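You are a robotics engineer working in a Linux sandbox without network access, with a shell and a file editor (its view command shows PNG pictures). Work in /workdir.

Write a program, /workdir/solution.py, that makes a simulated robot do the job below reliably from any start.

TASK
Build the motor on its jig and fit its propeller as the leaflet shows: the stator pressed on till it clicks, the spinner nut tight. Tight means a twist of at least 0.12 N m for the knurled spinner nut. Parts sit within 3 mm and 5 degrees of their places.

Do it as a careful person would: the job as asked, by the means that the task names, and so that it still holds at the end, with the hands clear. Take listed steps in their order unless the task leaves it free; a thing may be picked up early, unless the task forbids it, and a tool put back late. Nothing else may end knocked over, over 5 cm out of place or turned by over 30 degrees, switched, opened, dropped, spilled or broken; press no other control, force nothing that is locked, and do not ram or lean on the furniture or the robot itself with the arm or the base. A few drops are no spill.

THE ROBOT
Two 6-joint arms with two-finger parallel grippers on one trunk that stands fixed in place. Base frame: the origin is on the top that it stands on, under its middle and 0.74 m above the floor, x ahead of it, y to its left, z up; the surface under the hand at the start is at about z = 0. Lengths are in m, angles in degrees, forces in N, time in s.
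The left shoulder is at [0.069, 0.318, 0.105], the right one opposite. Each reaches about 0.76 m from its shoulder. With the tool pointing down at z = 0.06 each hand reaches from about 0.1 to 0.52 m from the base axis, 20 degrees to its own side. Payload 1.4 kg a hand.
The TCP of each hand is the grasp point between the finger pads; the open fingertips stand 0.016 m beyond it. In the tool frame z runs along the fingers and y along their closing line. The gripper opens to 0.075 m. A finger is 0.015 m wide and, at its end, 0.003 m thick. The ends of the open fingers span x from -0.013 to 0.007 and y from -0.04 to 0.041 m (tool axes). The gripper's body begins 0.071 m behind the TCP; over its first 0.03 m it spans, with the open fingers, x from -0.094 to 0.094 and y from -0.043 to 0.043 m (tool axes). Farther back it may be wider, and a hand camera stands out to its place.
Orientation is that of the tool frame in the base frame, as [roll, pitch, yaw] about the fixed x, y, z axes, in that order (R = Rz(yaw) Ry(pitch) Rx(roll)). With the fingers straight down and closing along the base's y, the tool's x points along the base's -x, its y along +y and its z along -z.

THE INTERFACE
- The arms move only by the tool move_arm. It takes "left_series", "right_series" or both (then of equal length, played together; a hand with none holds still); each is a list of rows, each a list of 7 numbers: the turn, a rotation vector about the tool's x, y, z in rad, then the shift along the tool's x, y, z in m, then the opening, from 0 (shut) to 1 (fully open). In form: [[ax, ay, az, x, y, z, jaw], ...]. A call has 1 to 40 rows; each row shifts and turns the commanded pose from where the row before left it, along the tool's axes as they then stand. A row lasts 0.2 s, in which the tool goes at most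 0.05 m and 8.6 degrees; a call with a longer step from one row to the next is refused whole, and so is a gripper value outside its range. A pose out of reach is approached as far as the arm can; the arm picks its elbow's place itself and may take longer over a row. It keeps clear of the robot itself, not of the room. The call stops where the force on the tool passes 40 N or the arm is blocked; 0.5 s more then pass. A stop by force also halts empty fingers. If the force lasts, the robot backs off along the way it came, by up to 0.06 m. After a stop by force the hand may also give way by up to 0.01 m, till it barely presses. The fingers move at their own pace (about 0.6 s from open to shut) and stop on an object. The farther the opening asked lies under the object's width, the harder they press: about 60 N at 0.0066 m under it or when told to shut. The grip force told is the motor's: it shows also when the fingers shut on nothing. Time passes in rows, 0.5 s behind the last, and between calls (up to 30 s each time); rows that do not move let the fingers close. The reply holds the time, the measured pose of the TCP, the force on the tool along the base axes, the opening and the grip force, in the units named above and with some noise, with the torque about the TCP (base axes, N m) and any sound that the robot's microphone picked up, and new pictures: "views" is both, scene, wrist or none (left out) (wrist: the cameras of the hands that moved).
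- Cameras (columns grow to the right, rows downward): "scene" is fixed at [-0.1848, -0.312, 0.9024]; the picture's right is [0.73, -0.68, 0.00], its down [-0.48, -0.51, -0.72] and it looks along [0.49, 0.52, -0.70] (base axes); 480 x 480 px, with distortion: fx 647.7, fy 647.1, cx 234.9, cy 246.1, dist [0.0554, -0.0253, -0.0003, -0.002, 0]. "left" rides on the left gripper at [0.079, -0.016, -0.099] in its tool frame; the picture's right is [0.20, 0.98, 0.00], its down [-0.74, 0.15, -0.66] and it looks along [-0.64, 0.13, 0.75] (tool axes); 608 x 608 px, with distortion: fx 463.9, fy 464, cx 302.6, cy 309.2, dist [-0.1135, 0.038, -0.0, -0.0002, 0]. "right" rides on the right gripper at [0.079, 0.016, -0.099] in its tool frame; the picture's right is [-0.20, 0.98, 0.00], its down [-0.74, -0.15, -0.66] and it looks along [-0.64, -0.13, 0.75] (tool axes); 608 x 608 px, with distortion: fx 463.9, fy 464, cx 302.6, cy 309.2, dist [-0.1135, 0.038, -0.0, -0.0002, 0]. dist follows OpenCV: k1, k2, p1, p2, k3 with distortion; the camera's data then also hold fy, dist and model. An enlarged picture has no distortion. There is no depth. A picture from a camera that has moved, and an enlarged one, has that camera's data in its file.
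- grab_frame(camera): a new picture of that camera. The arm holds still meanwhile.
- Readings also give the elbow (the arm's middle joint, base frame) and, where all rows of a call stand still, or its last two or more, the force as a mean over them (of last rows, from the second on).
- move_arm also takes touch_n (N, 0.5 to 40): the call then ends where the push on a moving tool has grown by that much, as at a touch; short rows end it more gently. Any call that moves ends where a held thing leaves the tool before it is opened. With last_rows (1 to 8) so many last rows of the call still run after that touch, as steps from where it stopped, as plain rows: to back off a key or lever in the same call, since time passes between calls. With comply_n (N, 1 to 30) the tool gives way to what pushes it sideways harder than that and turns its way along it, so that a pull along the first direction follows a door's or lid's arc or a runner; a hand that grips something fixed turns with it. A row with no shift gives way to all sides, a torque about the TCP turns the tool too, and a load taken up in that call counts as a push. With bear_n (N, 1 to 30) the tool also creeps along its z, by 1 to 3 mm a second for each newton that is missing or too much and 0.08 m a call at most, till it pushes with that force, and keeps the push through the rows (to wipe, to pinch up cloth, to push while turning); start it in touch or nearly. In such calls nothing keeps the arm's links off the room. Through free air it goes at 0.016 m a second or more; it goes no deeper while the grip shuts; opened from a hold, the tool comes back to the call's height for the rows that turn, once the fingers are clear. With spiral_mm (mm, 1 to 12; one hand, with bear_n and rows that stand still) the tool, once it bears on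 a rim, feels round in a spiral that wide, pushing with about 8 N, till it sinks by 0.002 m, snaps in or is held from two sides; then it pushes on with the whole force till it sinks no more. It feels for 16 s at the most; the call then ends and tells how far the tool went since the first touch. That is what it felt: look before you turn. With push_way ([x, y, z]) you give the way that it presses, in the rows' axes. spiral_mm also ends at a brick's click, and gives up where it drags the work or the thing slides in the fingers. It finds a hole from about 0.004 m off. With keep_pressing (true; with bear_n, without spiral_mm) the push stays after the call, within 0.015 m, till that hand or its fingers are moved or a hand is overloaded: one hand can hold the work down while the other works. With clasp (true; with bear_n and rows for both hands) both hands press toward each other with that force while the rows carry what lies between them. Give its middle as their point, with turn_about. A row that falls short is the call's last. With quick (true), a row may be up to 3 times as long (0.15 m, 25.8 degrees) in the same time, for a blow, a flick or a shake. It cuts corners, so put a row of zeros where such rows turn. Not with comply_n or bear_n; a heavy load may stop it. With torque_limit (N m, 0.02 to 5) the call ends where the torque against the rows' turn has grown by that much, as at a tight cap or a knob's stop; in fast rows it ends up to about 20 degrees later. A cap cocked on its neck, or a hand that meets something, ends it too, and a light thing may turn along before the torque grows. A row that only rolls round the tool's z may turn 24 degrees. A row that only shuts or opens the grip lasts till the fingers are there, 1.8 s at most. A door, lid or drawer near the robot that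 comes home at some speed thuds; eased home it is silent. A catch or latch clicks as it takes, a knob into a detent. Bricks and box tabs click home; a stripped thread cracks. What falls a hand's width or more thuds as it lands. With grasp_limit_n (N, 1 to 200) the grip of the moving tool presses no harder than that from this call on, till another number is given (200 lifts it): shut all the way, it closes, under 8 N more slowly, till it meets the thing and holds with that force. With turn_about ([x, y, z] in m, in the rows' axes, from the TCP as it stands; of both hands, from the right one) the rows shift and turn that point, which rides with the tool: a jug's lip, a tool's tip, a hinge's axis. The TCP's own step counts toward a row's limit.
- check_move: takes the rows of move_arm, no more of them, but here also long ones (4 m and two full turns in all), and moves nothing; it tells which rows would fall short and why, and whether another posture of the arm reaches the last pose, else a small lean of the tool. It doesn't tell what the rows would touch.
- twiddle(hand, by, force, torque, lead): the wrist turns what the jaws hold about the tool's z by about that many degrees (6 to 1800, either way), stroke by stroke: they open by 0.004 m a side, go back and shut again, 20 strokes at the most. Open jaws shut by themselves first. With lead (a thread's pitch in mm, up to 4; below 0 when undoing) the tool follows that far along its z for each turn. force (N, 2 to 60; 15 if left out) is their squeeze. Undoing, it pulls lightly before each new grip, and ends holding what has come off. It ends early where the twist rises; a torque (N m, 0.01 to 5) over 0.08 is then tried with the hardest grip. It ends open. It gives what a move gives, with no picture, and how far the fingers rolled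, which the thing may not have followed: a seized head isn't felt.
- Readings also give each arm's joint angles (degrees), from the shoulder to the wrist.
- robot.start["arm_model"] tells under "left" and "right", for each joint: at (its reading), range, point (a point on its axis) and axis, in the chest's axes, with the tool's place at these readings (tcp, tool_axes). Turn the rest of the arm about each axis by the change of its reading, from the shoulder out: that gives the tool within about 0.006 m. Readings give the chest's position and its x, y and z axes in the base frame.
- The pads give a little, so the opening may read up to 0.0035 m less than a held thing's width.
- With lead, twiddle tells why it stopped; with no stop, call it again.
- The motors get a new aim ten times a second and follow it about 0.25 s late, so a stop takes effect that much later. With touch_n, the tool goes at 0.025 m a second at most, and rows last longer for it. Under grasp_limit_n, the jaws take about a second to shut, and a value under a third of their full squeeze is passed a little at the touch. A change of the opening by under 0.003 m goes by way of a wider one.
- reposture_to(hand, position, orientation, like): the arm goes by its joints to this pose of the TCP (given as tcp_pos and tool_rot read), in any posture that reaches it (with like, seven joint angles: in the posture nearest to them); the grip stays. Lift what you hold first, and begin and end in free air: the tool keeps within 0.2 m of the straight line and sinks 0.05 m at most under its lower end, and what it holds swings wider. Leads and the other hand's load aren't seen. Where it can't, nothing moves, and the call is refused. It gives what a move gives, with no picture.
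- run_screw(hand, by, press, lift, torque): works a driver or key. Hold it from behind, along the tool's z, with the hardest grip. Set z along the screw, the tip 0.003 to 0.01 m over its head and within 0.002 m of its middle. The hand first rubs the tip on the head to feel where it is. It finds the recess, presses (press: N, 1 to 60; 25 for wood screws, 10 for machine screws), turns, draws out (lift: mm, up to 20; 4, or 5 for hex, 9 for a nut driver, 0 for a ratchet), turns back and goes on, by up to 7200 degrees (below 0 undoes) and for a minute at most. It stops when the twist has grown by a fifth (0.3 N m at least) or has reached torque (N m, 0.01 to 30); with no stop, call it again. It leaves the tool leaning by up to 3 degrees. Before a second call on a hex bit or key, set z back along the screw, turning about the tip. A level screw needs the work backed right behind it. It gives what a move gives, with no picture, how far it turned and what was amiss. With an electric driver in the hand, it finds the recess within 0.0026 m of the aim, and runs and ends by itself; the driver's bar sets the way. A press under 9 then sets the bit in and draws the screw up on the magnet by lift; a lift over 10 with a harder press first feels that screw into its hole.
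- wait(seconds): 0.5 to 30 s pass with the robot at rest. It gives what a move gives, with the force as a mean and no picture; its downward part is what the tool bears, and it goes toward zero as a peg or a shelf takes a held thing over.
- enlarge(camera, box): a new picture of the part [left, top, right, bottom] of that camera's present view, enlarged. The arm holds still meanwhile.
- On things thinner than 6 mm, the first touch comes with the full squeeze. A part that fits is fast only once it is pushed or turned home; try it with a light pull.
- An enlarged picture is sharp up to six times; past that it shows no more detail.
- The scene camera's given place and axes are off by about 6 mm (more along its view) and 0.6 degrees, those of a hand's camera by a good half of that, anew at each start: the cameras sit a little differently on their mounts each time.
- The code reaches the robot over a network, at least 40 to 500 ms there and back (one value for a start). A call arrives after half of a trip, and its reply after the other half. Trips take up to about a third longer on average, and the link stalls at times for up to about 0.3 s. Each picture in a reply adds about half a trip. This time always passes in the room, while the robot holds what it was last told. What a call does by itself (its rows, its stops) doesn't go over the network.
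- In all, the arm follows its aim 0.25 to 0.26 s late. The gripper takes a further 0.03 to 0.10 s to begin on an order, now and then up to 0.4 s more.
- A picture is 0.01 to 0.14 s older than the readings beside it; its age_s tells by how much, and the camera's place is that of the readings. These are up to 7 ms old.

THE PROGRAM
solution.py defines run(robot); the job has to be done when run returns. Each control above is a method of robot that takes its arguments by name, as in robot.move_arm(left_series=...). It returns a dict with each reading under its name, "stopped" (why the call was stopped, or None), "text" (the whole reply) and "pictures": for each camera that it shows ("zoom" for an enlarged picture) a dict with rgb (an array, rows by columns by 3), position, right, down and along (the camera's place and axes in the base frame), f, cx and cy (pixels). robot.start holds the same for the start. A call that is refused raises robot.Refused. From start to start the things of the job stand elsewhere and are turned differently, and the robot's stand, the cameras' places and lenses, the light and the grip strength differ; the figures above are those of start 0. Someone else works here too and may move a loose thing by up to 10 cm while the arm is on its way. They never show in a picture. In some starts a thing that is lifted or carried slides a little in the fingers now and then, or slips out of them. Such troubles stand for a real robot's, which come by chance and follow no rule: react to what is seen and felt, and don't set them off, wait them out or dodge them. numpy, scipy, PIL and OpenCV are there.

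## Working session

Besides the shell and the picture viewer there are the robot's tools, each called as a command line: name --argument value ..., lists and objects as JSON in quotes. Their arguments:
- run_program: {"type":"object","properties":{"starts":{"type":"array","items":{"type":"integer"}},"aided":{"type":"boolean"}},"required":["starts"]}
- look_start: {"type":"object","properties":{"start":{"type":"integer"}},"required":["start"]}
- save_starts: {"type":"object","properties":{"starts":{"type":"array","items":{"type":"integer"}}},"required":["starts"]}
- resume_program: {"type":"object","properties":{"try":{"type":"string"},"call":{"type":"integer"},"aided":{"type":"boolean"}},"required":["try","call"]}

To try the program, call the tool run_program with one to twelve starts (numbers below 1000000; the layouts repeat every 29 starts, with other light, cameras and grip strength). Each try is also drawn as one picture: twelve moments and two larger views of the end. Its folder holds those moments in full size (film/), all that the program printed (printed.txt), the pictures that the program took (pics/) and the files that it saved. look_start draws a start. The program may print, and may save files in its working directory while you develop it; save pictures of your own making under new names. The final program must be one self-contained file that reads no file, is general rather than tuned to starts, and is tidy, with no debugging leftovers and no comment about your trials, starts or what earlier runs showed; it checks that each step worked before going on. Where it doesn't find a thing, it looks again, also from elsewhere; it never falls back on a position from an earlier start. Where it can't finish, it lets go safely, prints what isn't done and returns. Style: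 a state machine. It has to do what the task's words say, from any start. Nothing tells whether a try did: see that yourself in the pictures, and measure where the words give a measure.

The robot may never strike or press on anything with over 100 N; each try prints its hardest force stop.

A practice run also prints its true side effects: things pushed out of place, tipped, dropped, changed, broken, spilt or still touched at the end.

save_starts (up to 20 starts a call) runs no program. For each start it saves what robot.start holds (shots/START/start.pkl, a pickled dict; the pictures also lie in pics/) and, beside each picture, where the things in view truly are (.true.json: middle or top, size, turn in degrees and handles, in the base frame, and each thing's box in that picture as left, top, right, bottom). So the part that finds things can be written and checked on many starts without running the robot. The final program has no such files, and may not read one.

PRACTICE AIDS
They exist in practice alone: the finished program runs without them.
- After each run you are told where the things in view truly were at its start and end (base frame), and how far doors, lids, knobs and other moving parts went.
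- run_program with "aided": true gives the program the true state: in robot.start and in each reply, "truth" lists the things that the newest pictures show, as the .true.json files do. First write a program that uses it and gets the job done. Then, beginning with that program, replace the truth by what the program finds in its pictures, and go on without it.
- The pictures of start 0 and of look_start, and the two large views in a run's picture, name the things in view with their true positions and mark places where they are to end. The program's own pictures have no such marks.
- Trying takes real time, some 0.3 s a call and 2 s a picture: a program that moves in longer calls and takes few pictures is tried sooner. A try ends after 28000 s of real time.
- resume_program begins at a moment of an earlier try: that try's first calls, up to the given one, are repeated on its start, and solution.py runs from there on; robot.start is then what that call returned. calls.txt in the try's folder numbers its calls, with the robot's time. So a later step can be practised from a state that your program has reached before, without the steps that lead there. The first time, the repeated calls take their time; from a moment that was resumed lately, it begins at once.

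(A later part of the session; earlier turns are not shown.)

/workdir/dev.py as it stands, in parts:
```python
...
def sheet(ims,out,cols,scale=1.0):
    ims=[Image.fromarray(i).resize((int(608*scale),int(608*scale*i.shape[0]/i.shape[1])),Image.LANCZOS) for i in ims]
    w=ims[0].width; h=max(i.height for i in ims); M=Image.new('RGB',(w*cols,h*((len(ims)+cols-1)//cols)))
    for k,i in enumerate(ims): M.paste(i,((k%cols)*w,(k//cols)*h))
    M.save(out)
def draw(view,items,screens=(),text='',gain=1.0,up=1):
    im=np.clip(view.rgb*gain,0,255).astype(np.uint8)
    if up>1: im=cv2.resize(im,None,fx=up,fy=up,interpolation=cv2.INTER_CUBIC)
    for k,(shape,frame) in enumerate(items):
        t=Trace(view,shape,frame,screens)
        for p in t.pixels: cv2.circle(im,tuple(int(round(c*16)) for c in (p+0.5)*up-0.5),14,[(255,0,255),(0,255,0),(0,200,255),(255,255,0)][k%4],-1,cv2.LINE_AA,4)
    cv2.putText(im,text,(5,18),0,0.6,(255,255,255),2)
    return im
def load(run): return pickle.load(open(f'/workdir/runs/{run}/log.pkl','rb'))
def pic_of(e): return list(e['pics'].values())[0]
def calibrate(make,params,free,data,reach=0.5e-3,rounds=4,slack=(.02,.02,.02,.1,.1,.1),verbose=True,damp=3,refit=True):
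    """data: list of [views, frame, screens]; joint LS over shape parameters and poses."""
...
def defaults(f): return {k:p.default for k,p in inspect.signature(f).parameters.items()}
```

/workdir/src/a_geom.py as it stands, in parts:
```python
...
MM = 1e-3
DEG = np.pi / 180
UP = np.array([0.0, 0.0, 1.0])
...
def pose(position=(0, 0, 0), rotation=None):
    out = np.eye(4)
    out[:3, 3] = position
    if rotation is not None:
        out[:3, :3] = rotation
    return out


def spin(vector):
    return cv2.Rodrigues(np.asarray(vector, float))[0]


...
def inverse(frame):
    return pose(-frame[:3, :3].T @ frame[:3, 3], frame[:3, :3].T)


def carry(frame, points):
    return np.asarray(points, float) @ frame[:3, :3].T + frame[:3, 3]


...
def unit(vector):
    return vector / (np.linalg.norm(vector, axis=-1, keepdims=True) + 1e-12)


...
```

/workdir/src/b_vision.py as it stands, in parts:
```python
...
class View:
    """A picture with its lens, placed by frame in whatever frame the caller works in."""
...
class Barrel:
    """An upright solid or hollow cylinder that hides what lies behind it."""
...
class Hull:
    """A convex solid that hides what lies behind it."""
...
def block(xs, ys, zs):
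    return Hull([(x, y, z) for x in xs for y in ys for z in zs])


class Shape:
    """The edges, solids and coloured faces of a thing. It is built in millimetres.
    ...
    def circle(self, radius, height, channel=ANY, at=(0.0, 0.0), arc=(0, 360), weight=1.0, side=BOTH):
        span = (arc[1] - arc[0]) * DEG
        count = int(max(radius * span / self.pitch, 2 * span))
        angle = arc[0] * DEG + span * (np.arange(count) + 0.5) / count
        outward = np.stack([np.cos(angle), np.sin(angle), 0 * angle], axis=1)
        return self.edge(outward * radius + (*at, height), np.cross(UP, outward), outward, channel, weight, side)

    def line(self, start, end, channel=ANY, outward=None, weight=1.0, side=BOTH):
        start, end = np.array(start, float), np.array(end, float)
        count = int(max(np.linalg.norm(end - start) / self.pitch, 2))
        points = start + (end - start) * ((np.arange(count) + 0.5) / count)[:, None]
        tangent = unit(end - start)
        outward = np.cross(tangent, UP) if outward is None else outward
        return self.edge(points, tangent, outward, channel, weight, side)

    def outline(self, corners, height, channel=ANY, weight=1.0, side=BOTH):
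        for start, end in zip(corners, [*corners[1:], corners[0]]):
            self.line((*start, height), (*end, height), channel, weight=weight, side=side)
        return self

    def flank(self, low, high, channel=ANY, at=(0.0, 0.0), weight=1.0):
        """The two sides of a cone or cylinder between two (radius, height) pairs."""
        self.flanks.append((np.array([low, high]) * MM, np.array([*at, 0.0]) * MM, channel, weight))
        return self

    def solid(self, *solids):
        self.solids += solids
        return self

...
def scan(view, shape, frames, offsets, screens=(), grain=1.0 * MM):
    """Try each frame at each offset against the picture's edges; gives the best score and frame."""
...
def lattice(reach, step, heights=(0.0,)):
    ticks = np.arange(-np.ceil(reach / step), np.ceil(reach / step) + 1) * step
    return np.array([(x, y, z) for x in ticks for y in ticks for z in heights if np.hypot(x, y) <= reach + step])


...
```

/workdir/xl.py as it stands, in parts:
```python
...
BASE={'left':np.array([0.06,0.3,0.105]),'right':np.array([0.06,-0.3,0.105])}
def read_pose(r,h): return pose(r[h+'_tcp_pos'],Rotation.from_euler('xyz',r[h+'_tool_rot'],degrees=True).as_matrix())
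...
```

View /workdir/v/a.png

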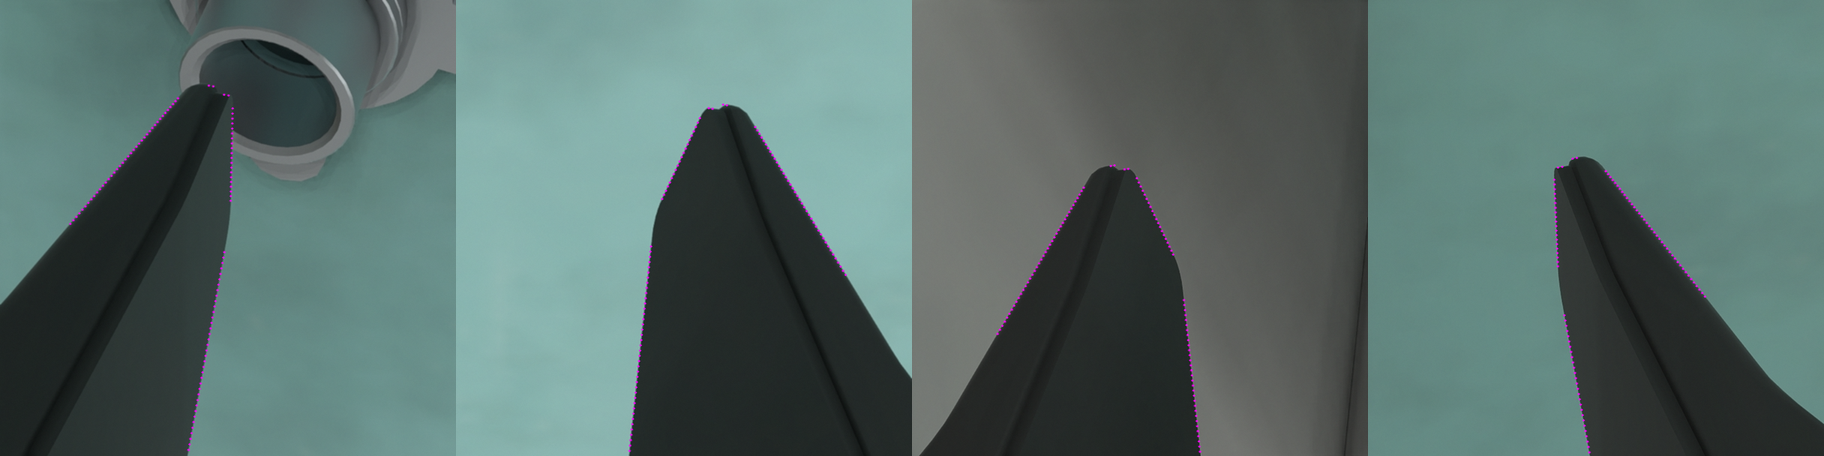

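```bash
cd /workdir && cat > src/c_shapes.py <<'EOF'

# ---------------------------------------------------------------- the gripper

def fingertips():
    """The outline of the fully open fingertips, in the tool's frame."""
    shape = Shape(0.4)
    for side in (-1, 1):
        inward = np.array([0.0, -side, 0.0])
        for start, end, outward, weight in (
                ((4.25, 0.0, 14.7), (-4.05, 0.0, 14.7), inward, 2),
                ((-7.05, 0.0, 13.06), (-20.98, 0.05, -2.3), inward, 1),
                ((5.57, 3.18, 12.7), (5.5, 6.06, -3.3), -inward, 1),
                ((5.05, 0.15, 14.7), (5.05, 0.75, 14.7), UP, 5),
                ((5.25, 1.3, 15.2), (5.25, 1.9, 15.2), UP, 5)):
            ends = [(x, side * (37.5 + y), z) for x, y, z in (start, end)]
            shape.line(*ends, -LIGHT, outward, weight)
    return shape


def gripper(opening):
    """What the fingers and the palm hide from the hand's camera, in the tool's frame."""
    shape = Shape(1.0).solid(block((-100, 30), (-100, 100), (-110, -64)))
    tip = [(6, -0.3, 15.8), (-6, -0.3, 15.8), (6, 3.5, 15.8), (-6, 3.5, 15.8)]
    knee = [(7.5, -0.3, -12), (-29, -0.3, -12), (7.5, 8.5, -12), (-29, 8.5, -12)]
    root = [(13, 0, -66), (-64, 0, -66), (13, 30, -66), (-64, 30, -66)]
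    for side in (-1, 1):
        for corners in (tip + knee, knee + root):
            shape.solid(Hull([(x, side * (opening / MM / 2 + y), z) for x, y, z in corners]))
    return shape
EOF
cat >> dev.py <<'EOF'
def mounts(L):
    out={}
    for h in BASE:
        z=[e for e in L if e['tag']=='tipzoom' and e['hand']==h][:2]
        if not z: continue
        vs=[View(pic_of(e)) for e in z]; M=inverse(read_pose(z[0]['state'],h))@vs[0].frame
        for v in vs: v.frame=M
        sc,F=scan(vs[0],fingertips(),[np.eye(4)],lattice(.011,.0005,np.arange(-14,15)*.0007),grain=.4e-3)
        way=unit(carry(F,[0,-.0375,.014])-M[:3,3])
        sc,F=scan(vs[1],fingertips(),[F],np.arange(-80,81)[:,None]*way*.25e-3,grain=.4e-3)
        F,sup,_=fit(vs,fingertips(),F,(.005,.005,.005,.002,.002,.002),reach=.8e-3,prior=np.eye(4))
        out[h]=inverse(F)@M
    return out
def handview(e,M): 
    T=read_pose(e['state'],e['hand']); return View(pic_of(e),T@M[e['hand']]),[(gripper(e['state'][e['hand']+'_grip_width']),T)]
EOF
cat > t6.py <<'EOF'
exec(open('dev.py').read())
def sq(a): return [(a,-a),(a,a),(-a,a),(-a,-a)]
def jig(a=59.6,t=7.5,R=42,h=34,s=49.5,sr=3.7,sz=8.5,p=33,pr=1.75,Rn=42,hn=34):
    j=Shape(3.0)
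    j.outline(sq(a),t,-LIGHT,side=FAR).circle(R,h,ANY,side=FAR).circle(Rn,hn,LIGHT,side=NEAR).flank((R,10),(R,32),LIGHT)
    j.solid(Barrel(41.5,8,33.5),block((-59,59),(-59,59),(0,7)))
    for x,y in sq(s): j.circle(sr,sz,LIGHT,at=(x,y))
    for x,y in((p,0),(0,p),(-p,0),(0,-p)): j.flank((pr,36),(pr,41),-LIGHT,at=(x,y),weight=2)
    return j
def bearing(R=9.5,H=6,so=8.1,si=5.4,sz=5.9,Rb=9.5,zb=0.3,Rt=9.5,zt=5.7):
    return Shape(.6).circle(so,sz,WARM).circle(si,sz,-WARM).circle(Rt,zt,side=FAR).circle(Rb,zb,side=NEAR).flank((R,.6),(R,5.4)).solid(Barrel(9.2,0,5.6,3.8))
def spacer(R=9.5,zt=7.7,zb=.3,ri=6.3,zi=7.7,Rt=9.5,Rb=9.5):
    return Shape(.6).circle(Rt,zt,YELLOW,side=FAR).circle(Rb,zb,YELLOW,side=NEAR).circle(ri,zi,side=NEAR).flank((R,.6),(R,7.4),YELLOW).solid(Barrel(9.2,0,7.5,6.7))
def washer(R=11,zt=4.7,zb=.3,ri=3.3,zi=4.7,Rt=11,Rb=11):
    return Shape(.6).circle(Rt,zt,WARM,side=FAR).circle(Rb,zb,WARM,side=NEAR).circle(ri,zi,side=NEAR).flank((R,.6),(R,4.4),WARM).solid(Barrel(10.7,0,4.5,3.7))
def foot(p=33,hr=2.1,t=4,ar=6.5,ae=6.5,D=19,R=12,zt=27.6,Ri=9.7,zi=27.6,C=14,cz=10):
    f=Shape(1.2)
    f.circle(R,zt).circle(Ri,zi).flank((R,14),(R,26)).circle(C,cz,side=FAR).flank((C,5),(C,9))
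    for k in range(4):
        c,s=np.cos(k*np.pi/2),np.sin(k*np.pi/2); P=lambda x,y:(c*x-s*y,s*x+c*y,t)
        f.circle(hr,t,-LIGHT,at=(p*c,p*s),weight=2).circle(ae,t,WARM,at=(p*c,p*s),arc=(90*k-85,90*k+85)).circle(D,t,WARM,arc=(90*k+24,90*k+66))
        f.line(P(19,-ar),P(33,-ar),WARM).line(P(33,ar),P(19,ar),WARM)
    return f.solid(Barrel(11.7,0,27.4,10),Barrel(13.6,0,9.5,10))
def stator(ro=13.8,ri=12.2,z=14,zi=14,zb=0,rb=12.2,R=22.3,tz=12,tw=4.8):
    f=Shape(1.0).circle(ro,z,ANY).circle(ri,zi,ANY).circle(rb,zb,side=FAR)
    for k in range(12):
        c,s=np.cos(k*np.pi/6),np.sin(k*np.pi/6); P=lambda x,y,z:(c*x-s*y,s*x+c*y,z)
        f.line(P(R,-4,tz),P(R,4,tz),ANY,side=NEAR)
    return f.solid(Barrel(13.5,0,13.7,12.6))
def bell(R=27,zt=28,zb=0,band=17,hub=11,hz=32,hp=17.5,hr=4.7,sr=2.9,st=54,tr=2.3,Rb=27):
    f=Shape(1.5).circle(R,zt,-WARM,side=FAR).circle(R,band,ANY,side=NEAR).circle(Rb,zb,-LIGHT,side=NEAR).flank((R,1),(R,27),-LIGHT).circle(hub,hz).flank((sr,34),(sr,52),WARM,weight=2).circle(tr,st)
    for k in range(6): f.circle(hr,zt,at=(hp*np.cos(k*np.pi/3),hp*np.sin(k*np.pi/3)))
    return f.solid(Barrel(26.6,0,27),Barrel(10.6,27,31),Barrel(2.6,30,53))
def nut(R=11,h=12,zb=.3,r1=9.4,r2=6.6,r3=3.5,tr=2.2,Rh=11):
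    return Shape(.8).circle(Rh,h,side=NEAR).circle(R,zb,side=NEAR).flank((R,1),(R,11)).flank((R,h),(r1,17)).flank((r1,17),(r2,21.5)).flank((r2,21.5),(r3,25.3)).circle(tr,26).solid(Barrel(10.5,0,11.5),Barrel(8.5,11,17),Barrel(6,17,21))
def prop(R=10,zt=9.7,zb=.3,ri=3.3,zi=9.7):
    return Shape(.6).circle(R,zt,ANY,side=FAR).circle(R,zb,-LIGHT,side=NEAR).circle(ri,zi).flank((R,1),(R,9),-LIGHT).solid(Barrel(9.7,0,9.5,3.7))
Ls={r:load(r) for r in('007_start0','007_start2')}; Ms={r:mounts(L) for r,L in Ls.items()}
def gather(tag,make,z0,yaws=(0,),reach=.012):
    data=[]
    for r,L in Ls.items():
        for e in L:
            if e['tag']!=tag or (tag!='jig' and 'zoom' not in e['pics']): continue
            v,scr=handview(e,Ms[r]); T={t['name'].split()[-1]:t for t in e['truth']}
            c=(.328,.3 if r[-1]=='0' else -.05) if tag=='jig' else T[tag]['centre'][:2]; y0=0 if tag=='jig' else T[tag]['yaw']
            tilt=spin(np.array([1.7,1.5,0])*DEG)
            sc,F=scan(v,make(),[pose((*c,z0),tilt@spin(UP*(y+y0)*DEG)) for y in yaws],lattice(reach,.001 if tag!='jig' else .002,np.arange(-3,4)*.003),scr,grain=1e-3 if tag!='jig' else 2e-3)
            F,sup,_=fit([v],make(),F,(.02,.02,.02,.03,.03,.1),scr,reach=2e-3)
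            data.append([v,F,scr])
    return data
if __name__=='__main__':
  ims=[]
  for tag,make,z0,yaws,fixed in[('jig',jig,0,(-4,0),'p h'),('bearing',bearing,.014,(0,),'R H sz'),('spacer',spacer,.014,(0,),'R zt'),('washer',washer,.014,(0,),'R zt'),('foot',foot,0,(-6,-3,0,39,42,45),'p t'),('stator',stator,0,np.arange(0,30,5),'ro z tw'),('bell',bell,0,np.arange(0,60,6),'R zt'),('nut',nut,0,(0,),'R h'),('propeller',prop,.014,(0,),'R zt')]:
    data=gather(tag,make,z0,yaws); P=defaults(make); print(tag,end=': ')
    P=calibrate(make,P,[k for k in P if k not in fixed.split()],data,reach=1e-3,rounds=8,slack=(.02,.02,.02,.05,.05,.1))
    print('   z',[round(d[1][2,3]*1e3,1) for d in data][:8],'tilt',[np.round(d[1][:2,2]/DEG,1).tolist() for d in data][:6])
    v,F,scr=data[-2]; ims.append(draw(v,[(make(**P),F)],scr,tag,gain=1.3))
  sheet(ims,'v/a.png',3,1)
EOF
python3 t6.py
```

```text
jig: a=59.68(0.05)  t=6.62(0.07)  R=41.99(0.03)  s=49.51(0.04)  sr=3.86(0.02)  sz=8.43(0.06)  pr=2.11(0.02)  Rn=42.11(0.04)  hn=34.61(0.15) med px 0.14
   z [np.float64(1.5), np.float64(1.3), np.float64(0.2), np.float64(-0.5), np.float64(0.5), np.float64(1.6), np.float64(2.2), np.float64(2.4)] tilt [[1.1, -2.0], [1.3, -2.1], [1.6, -2.0], [1.6, -2.0], [1.4, -2.0], [1.1, -2.0]]
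bearing: so=8.00(0.01)  si=5.41(0.01)  Rb=9.50(0.02)  zb=0.58(0.03)  Rt=9.21(0.02)  zt=6.30(0.03) med px 0.21
   z [np.float64(15.4), np.float64(13.4), np.float64(12.4), np.float64(14.3), np.float64(12.8), np.float64(13.1)] tilt [[2.0, -1.8], [2.5, -2.0], [2.5, -1.6], [2.0, -1.7], [2.6, -1.3], [2.3, -1.3]]
spacer: zb=0.19(0.08)  ri=6.64(0.02)  zi=7.73(0.10)  Rt=9.61(0.02)  Rb=9.59(0.02) med px 0.3
   z [np.float64(12.8), np.float64(11.6), np.float64(10.3), np.float64(11.5), np.float64(9.8), np.float64(10.1)] tilt [[1.6, -1.5], [2.6, -2.4], [2.5, -2.0], [2.5, -0.9], [2.3, -1.0], [2.2, -1.3]]
washer: zb=0.37(0.10)  ri=3.26(0.02)  zi=4.72(0.09)  Rt=11.09(0.02)  Rb=11.09(0.02) med px 0.18
   z [np.float64(13.7), np.float64(12.2), np.float64(11.3), np.float64(14.1), np.float64(12.1), np.float64(12.6)] tilt [[1.4, -1.7], [1.8, -2.6], [2.1, -2.3], [1.7, -1.6], [1.6, -1.2], [1.8, -1.4]]
foot: hr=2.32(0.01)  ar=6.52(0.02)  ae=6.35(0.02)  D=18.86(0.53)  R=12.47(0.01)  zt=27.65(0.05)  Ri=9.71(0.02)  zi=27.04(0.05)  C=14.52(0.04)  cz=8.98(0.31) med px 0.15
   z [np.float64(3.4), np.float64(3.6), np.float64(1.4), np.float64(2.2)] tilt [[3.1, -1.4], [0.6, -2.0], [1.3, -1.7], [1.4, -1.7]]
stator: ri=12.10(31.62)  zi=13.79(0.02)  zb=0.38(0.11)  rb=12.34(0.05)  R=22.09(0.03)  tz=12.40(0.09) med px 0.77
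   z [np.float64(3.8), np.float64(7.5), np.float64(7.8), np.float64(3.8), np.float64(3.9), np.float64(4.3)] tilt [[2.4, -1.0], [-0.8, -2.0], [0.0, -2.2], [0.5, -3.6], [0.5, -3.2], [2.2, -3.2]]
bell: zb=-1.14(0.28)  band=16.38(0.07)  hub=11.06(0.02)  hz=31.83(0.04)  hp=17.60(0.02)  hr=4.94(0.01)  sr=3.10(0.01)  st=52.28(31.62)  tr=2.26(31.62)  Rb=26.82(0.08) med px 0.22
   z [np.float64(4.0), np.float64(2.1), np.float64(1.9), np.float64(2.8)] tilt [[2.1, -1.6], [2.5, -2.0], [2.5, -1.2], [0.0, -1.3]]
nut: zb=0.06(0.10)  r1=9.14(0.04)  r2=7.42(0.04)  r3=3.53(31.62)  tr=2.01(0.02)  Rh=11.04(0.02) med px 0.46
   z [np.float64(1.8), np.float64(1.9), np.float64(1.9), np.float64(1.0)] tilt [[0.6, -2.7], [1.1, -1.2], [-0.5, -2.8], [1.0, -1.8]]
propeller: zb=0.63(0.06)  ri=3.06(0.01)  zi=9.40(0.05) med px 0.49
   z [np.float64(26.5), np.float64(24.7), np.float64(24.7), np.float64(24.3), np.float64(23.9), np.float64(24.9)] tilt [[0.7, -1.4], [-0.3, -2.6], [0.5, -0.5], [0.7, -1.1], [1.0, -1.4], [0.6, 1.0]]
```

View /workdir/v/a.png

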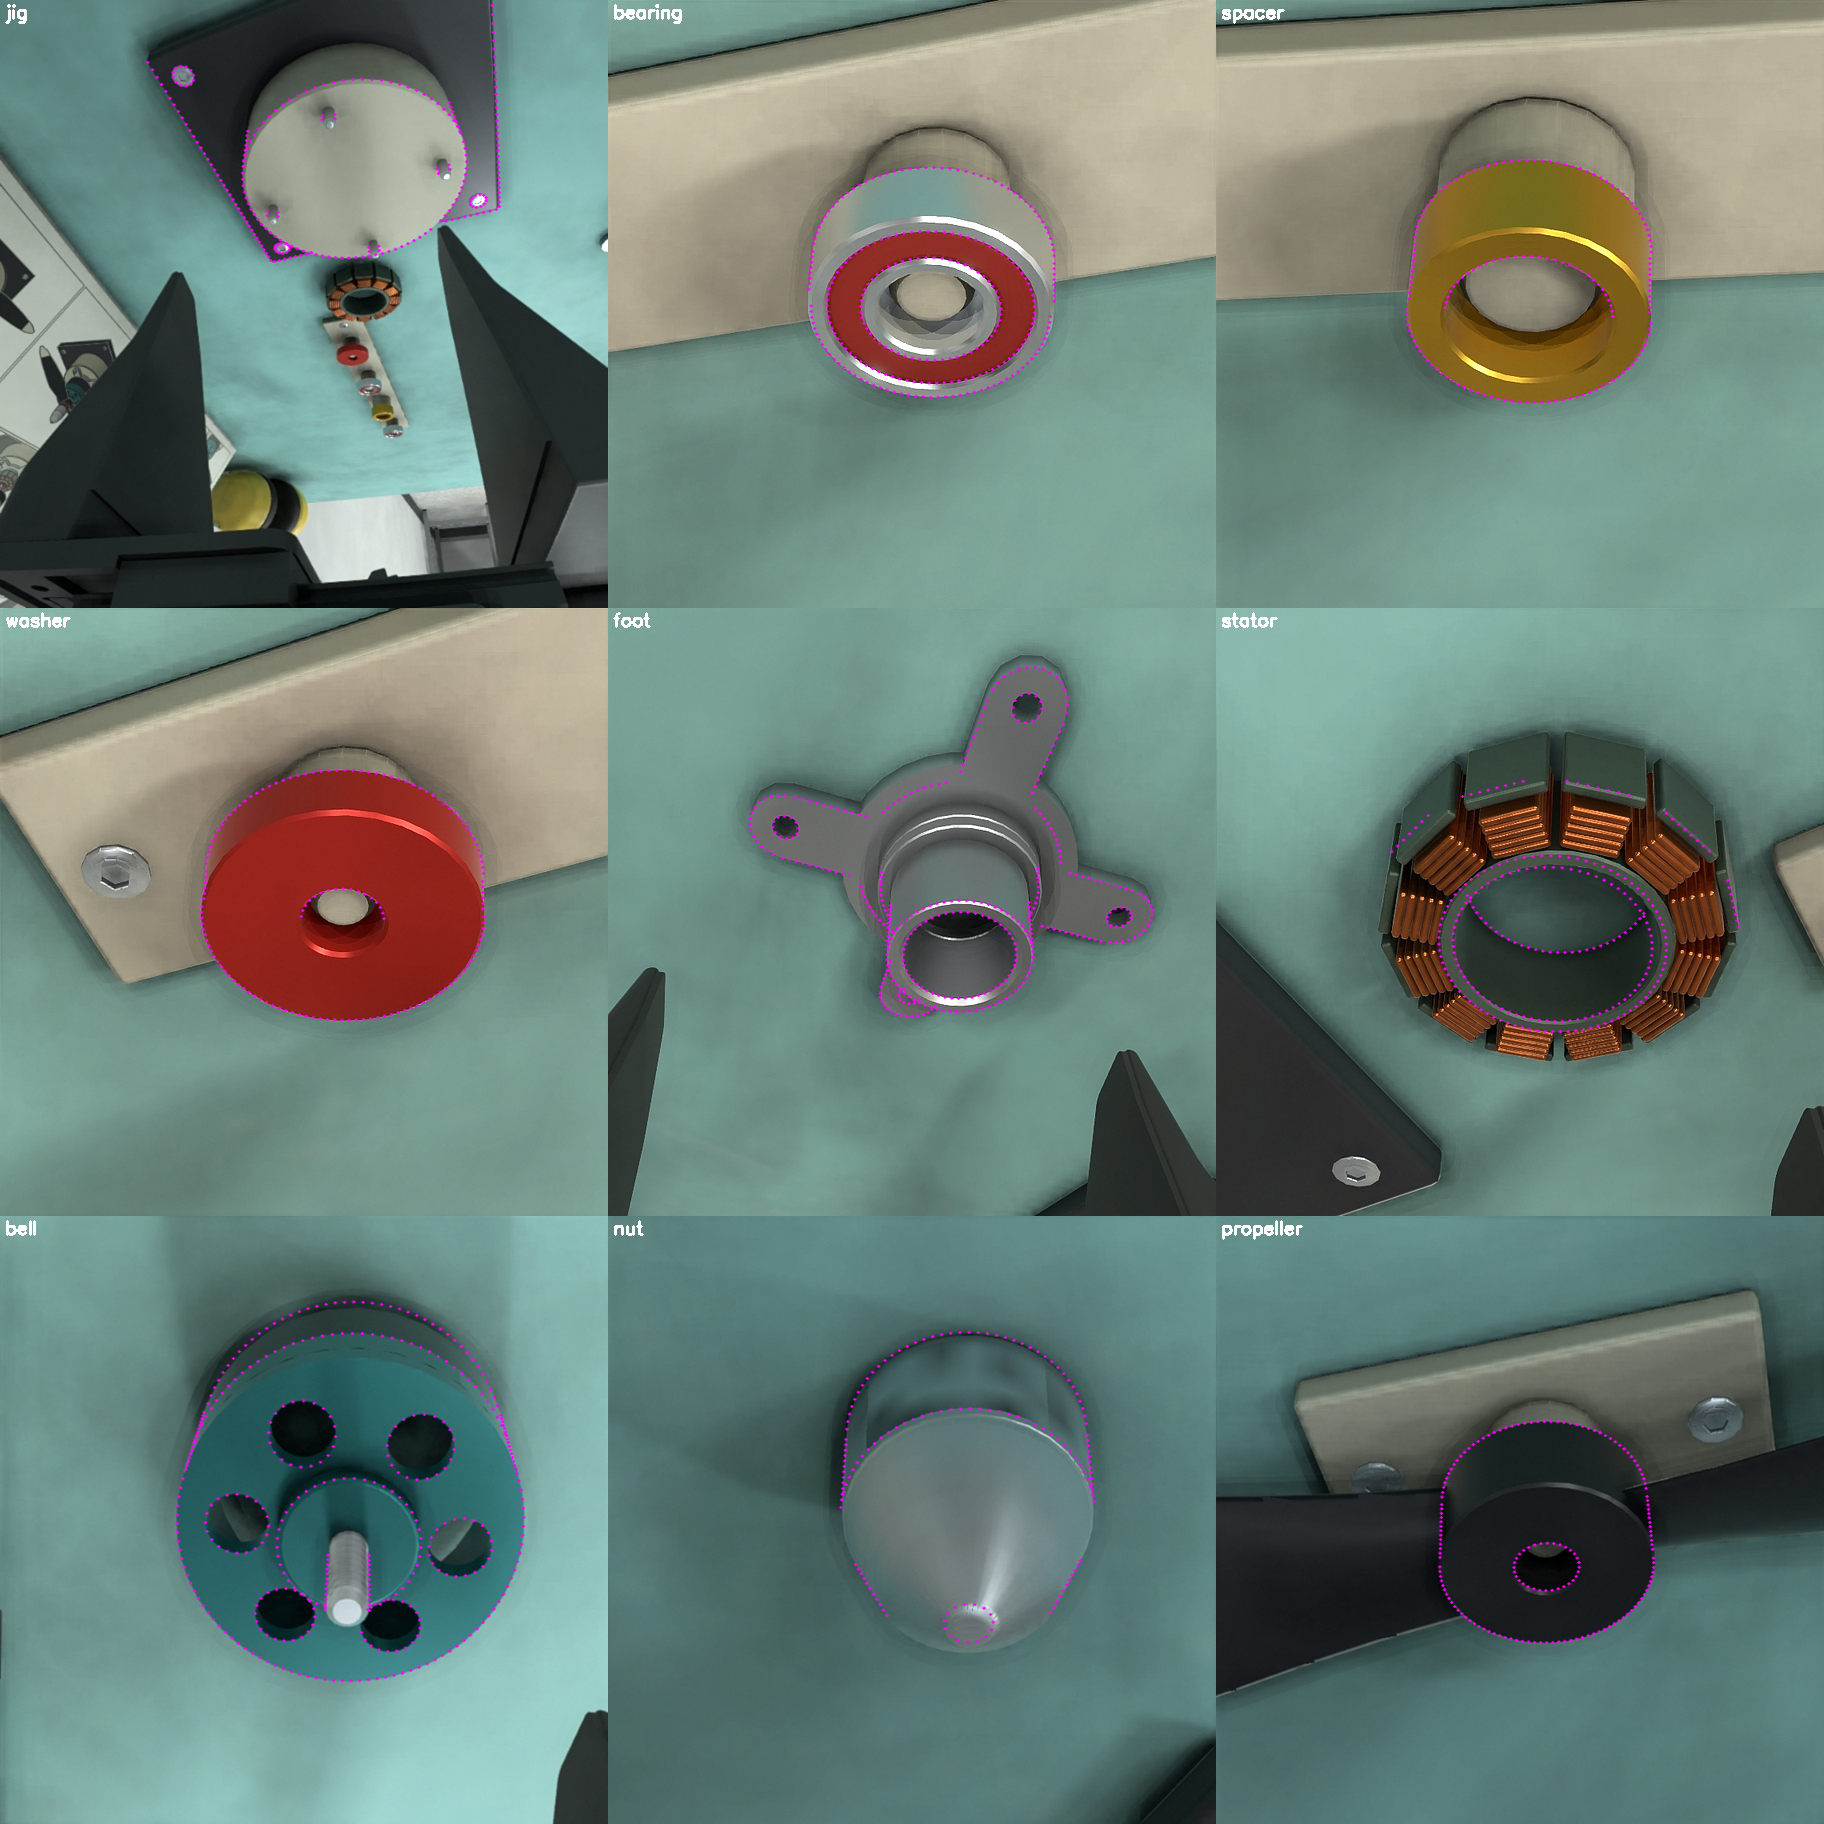

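```bash
cd /workdir && ls -la && cat src/a_geom.py
```

```text
total 112
drwxr-xr-x  8 agent agent 4096 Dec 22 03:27 .
drwxr-xr-x 22 root  root  4096 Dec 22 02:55 ..
-rw-r--r--  1 agent agent 4330 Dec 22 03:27 dev.py
-rw-r--r--  1 agent agent  768 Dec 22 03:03 e1.py
-rw-r--r--  1 agent agent 1193 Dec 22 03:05 e2.py
-rw-r--r--  1 agent agent 2053 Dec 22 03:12 e3.py
-rw-r--r--  1 agent agent  812 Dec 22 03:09 kin_test.py
-rw-r--r--  1 agent agent  532 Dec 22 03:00 mont.py
drwxr-xr-x  2 agent agent 4096 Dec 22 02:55 pics
drwxr-xr-x  9 agent agent 4096 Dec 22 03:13 runs
drwxr-xr-x 22 agent agent 4096 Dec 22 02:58 shots
-rw-r--r--  1 agent agent 9081 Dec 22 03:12 solution.py
drwxr-xr-x  2 agent agent 4096 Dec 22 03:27 src
drwxr-xr-x  3 agent agent 4096 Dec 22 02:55 start0
-rw-r--r--  1 agent agent  623 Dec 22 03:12 t1.py
-rw-r--r--  1 agent agent 1407 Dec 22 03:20 t2.py
-rw-r--r--  1 agent agent 1746 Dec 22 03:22 t3.py
-rw-r--r--  1 agent agent 1805 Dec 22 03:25 t4.py
-rw-r--r--  1 agent agent 1699 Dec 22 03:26 t5.py
-rw-r--r--  1 agent agent 4727 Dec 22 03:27 t6.py
drwxr-xr-x  2 agent agent 4096 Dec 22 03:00 v
-rw-r--r--  1 agent agent 2819 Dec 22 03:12 xl.py
-rw-r--r--  1 agent agent 2883 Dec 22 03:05 xlib.py
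import cv2
import numpy as np
from scipy.spatial import ConvexHull
from scipy.spatial.transform import Rotation

MM = 1e-3
DEG = np.pi / 180
UP = np.array([0.0, 0.0, 1.0])


# ---------------------------------------------------------------- rigid poses

def pose(position=(0, 0, 0), rotation=None):
    out = np.eye(4)
    out[:3, 3] = position
    if rotation is not None:
        out[:3, :3] = rotation
    return out


def spin(vector):
    return cv2.Rodrigues(np.asarray(vector, float))[0]


def spin_vector(rotation):
    return Rotation.from_matrix(rotation).as_rotvec()


def upright(x, y, z, yaw=0.0):
    return pose((x, y, z), spin(UP * yaw))


def inverse(frame):
    return pose(-frame[:3, :3].T @ frame[:3, 3], frame[:3, :3].T)


def carry(frame, points):
    return np.asarray(points, float) @ frame[:3, :3].T + frame[:3, 3]


def shifted(frame, offset):
    return pose(frame[:3, 3] + offset, frame[:3, :3])


def unit(vector):
    return vector / (np.linalg.norm(vector, axis=-1, keepdims=True) + 1e-12)


def turn_between(a, b):
    axis = np.cross(a, b)
    return spin(unit(axis) * np.arctan2(np.linalg.norm(axis), np.dot(a, b)))


def wrap(angle, period=2 * np.pi):
    return (angle + period / 2) % period - period / 2


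def heading(frame):
    return np.arctan2(frame[1, 0], frame[0, 0])


def fingers_down(yaw, lean=0.0):
    """Tool axes with the camera facing along yaw and the fingers leaning that way."""
    return spin(UP * yaw) @ spin((0, -lean, 0)) @ np.diag([-1.0, 1.0, -1.0])


# ---------------------------------------------------------------- kinematics

UPPER_ARM, FOREARM, FOREARM_BEND = 0.264, 0.25224, 13.76 * DEG
SHOULDER_OUT, WRIST_LINK, HAND_LENGTH, FINGER_OFFSET = 0.02, 0.074, 0.1663, 0.044
JOINT_LOW = np.array([-148, -88, 2, -88, -88, -118]) * DEG
JOINT_HIGH = np.array([148, 118, 150, 88, 88, 118]) * DEG


def to_polar(base, tool):
    """Azimuth, radius and height of the wrist about the arm's base; pitch, swing and roll."""
    x, z = tool[:3, 0], tool[:3, 2]
    wrist = tool[:3, 3] - FINGER_OFFSET * x - HAND_LENGTH * z - base
    azimuth = np.arctan2(wrist[1], wrist[0])
    out = np.array([np.cos(azimuth), np.sin(azimuth), 0.0])
    swing = np.arcsin(np.clip(z[1] * out[0] - z[0] * out[1], -1, 1))
    pitch = np.arctan2(z @ out, z[2]) % (2 * np.pi)
    rest = np.cos(pitch) * out - np.sin(pitch) * UP
    roll = np.arctan2(np.linalg.det([z, rest, x]), x @ rest)
    return np.array([azimuth, np.hypot(wrist[0], wrist[1]), wrist[2], pitch, swing, roll])


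def from_polar(base, polar):
    azimuth, radius, height, pitch, swing, roll = polar
    axes = spin(UP * azimuth) @ spin((0, pitch, 0)) @ spin((-swing, 0, 0)) @ spin(UP * roll)
    wrist = base + (radius * np.cos(azimuth), radius * np.sin(azimuth), height)
    return pose(wrist + FINGER_OFFSET * axes[:, 0] + HAND_LENGTH * axes[:, 2], axes)


def polar_joints(polar):
    """Joint angles of a polar pose, and how much farther the arm could stretch."""
    azimuth, radius, height, pitch, swing, roll = polar
    out = radius - SHOULDER_OUT - WRIST_LINK * np.sin(pitch)
    up = height - WRIST_LINK * np.cos(pitch)
    span = np.hypot(out, up)
    bend = np.arccos(np.clip((span ** 2 - UPPER_ARM ** 2 - FOREARM ** 2) / (2 * UPPER_ARM * FOREARM), -1, 1))
    shoulder = np.arctan2(out, up) - np.arctan2(FOREARM * np.sin(bend), UPPER_ARM + FOREARM * np.cos(bend))
    elbow = bend + FOREARM_BEND
    return np.array([azimuth, shoulder, elbow, pitch - shoulder - elbow, swing, roll]), UPPER_ARM + FOREARM - span


def joints_polar(joints):
    azimuth, shoulder, elbow, wrist, swing, roll = joints
    forearm, pitch = shoulder + elbow - FOREARM_BEND, shoulder + elbow + wrist
    radius = SHOULDER_OUT + UPPER_ARM * np.sin(shoulder) + FOREARM * np.sin(forearm) + WRIST_LINK * np.sin(pitch)
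    height = UPPER_ARM * np.cos(shoulder) + FOREARM * np.cos(forearm) + WRIST_LINK * np.cos(pitch)
    return np.array([azimuth, radius, height, pitch, swing, roll])


def polar_slack(polar):
    """Room to the nearest limit, counted in degrees or in millimetres of stretch."""
    joints, stretch = polar_joints(polar + (0, 0, 0.012, 0, 0, 0))
    return min(np.min(joints - JOINT_LOW) / DEG, np.min(JOINT_HIGH - joints) / DEG, stretch / MM)
```

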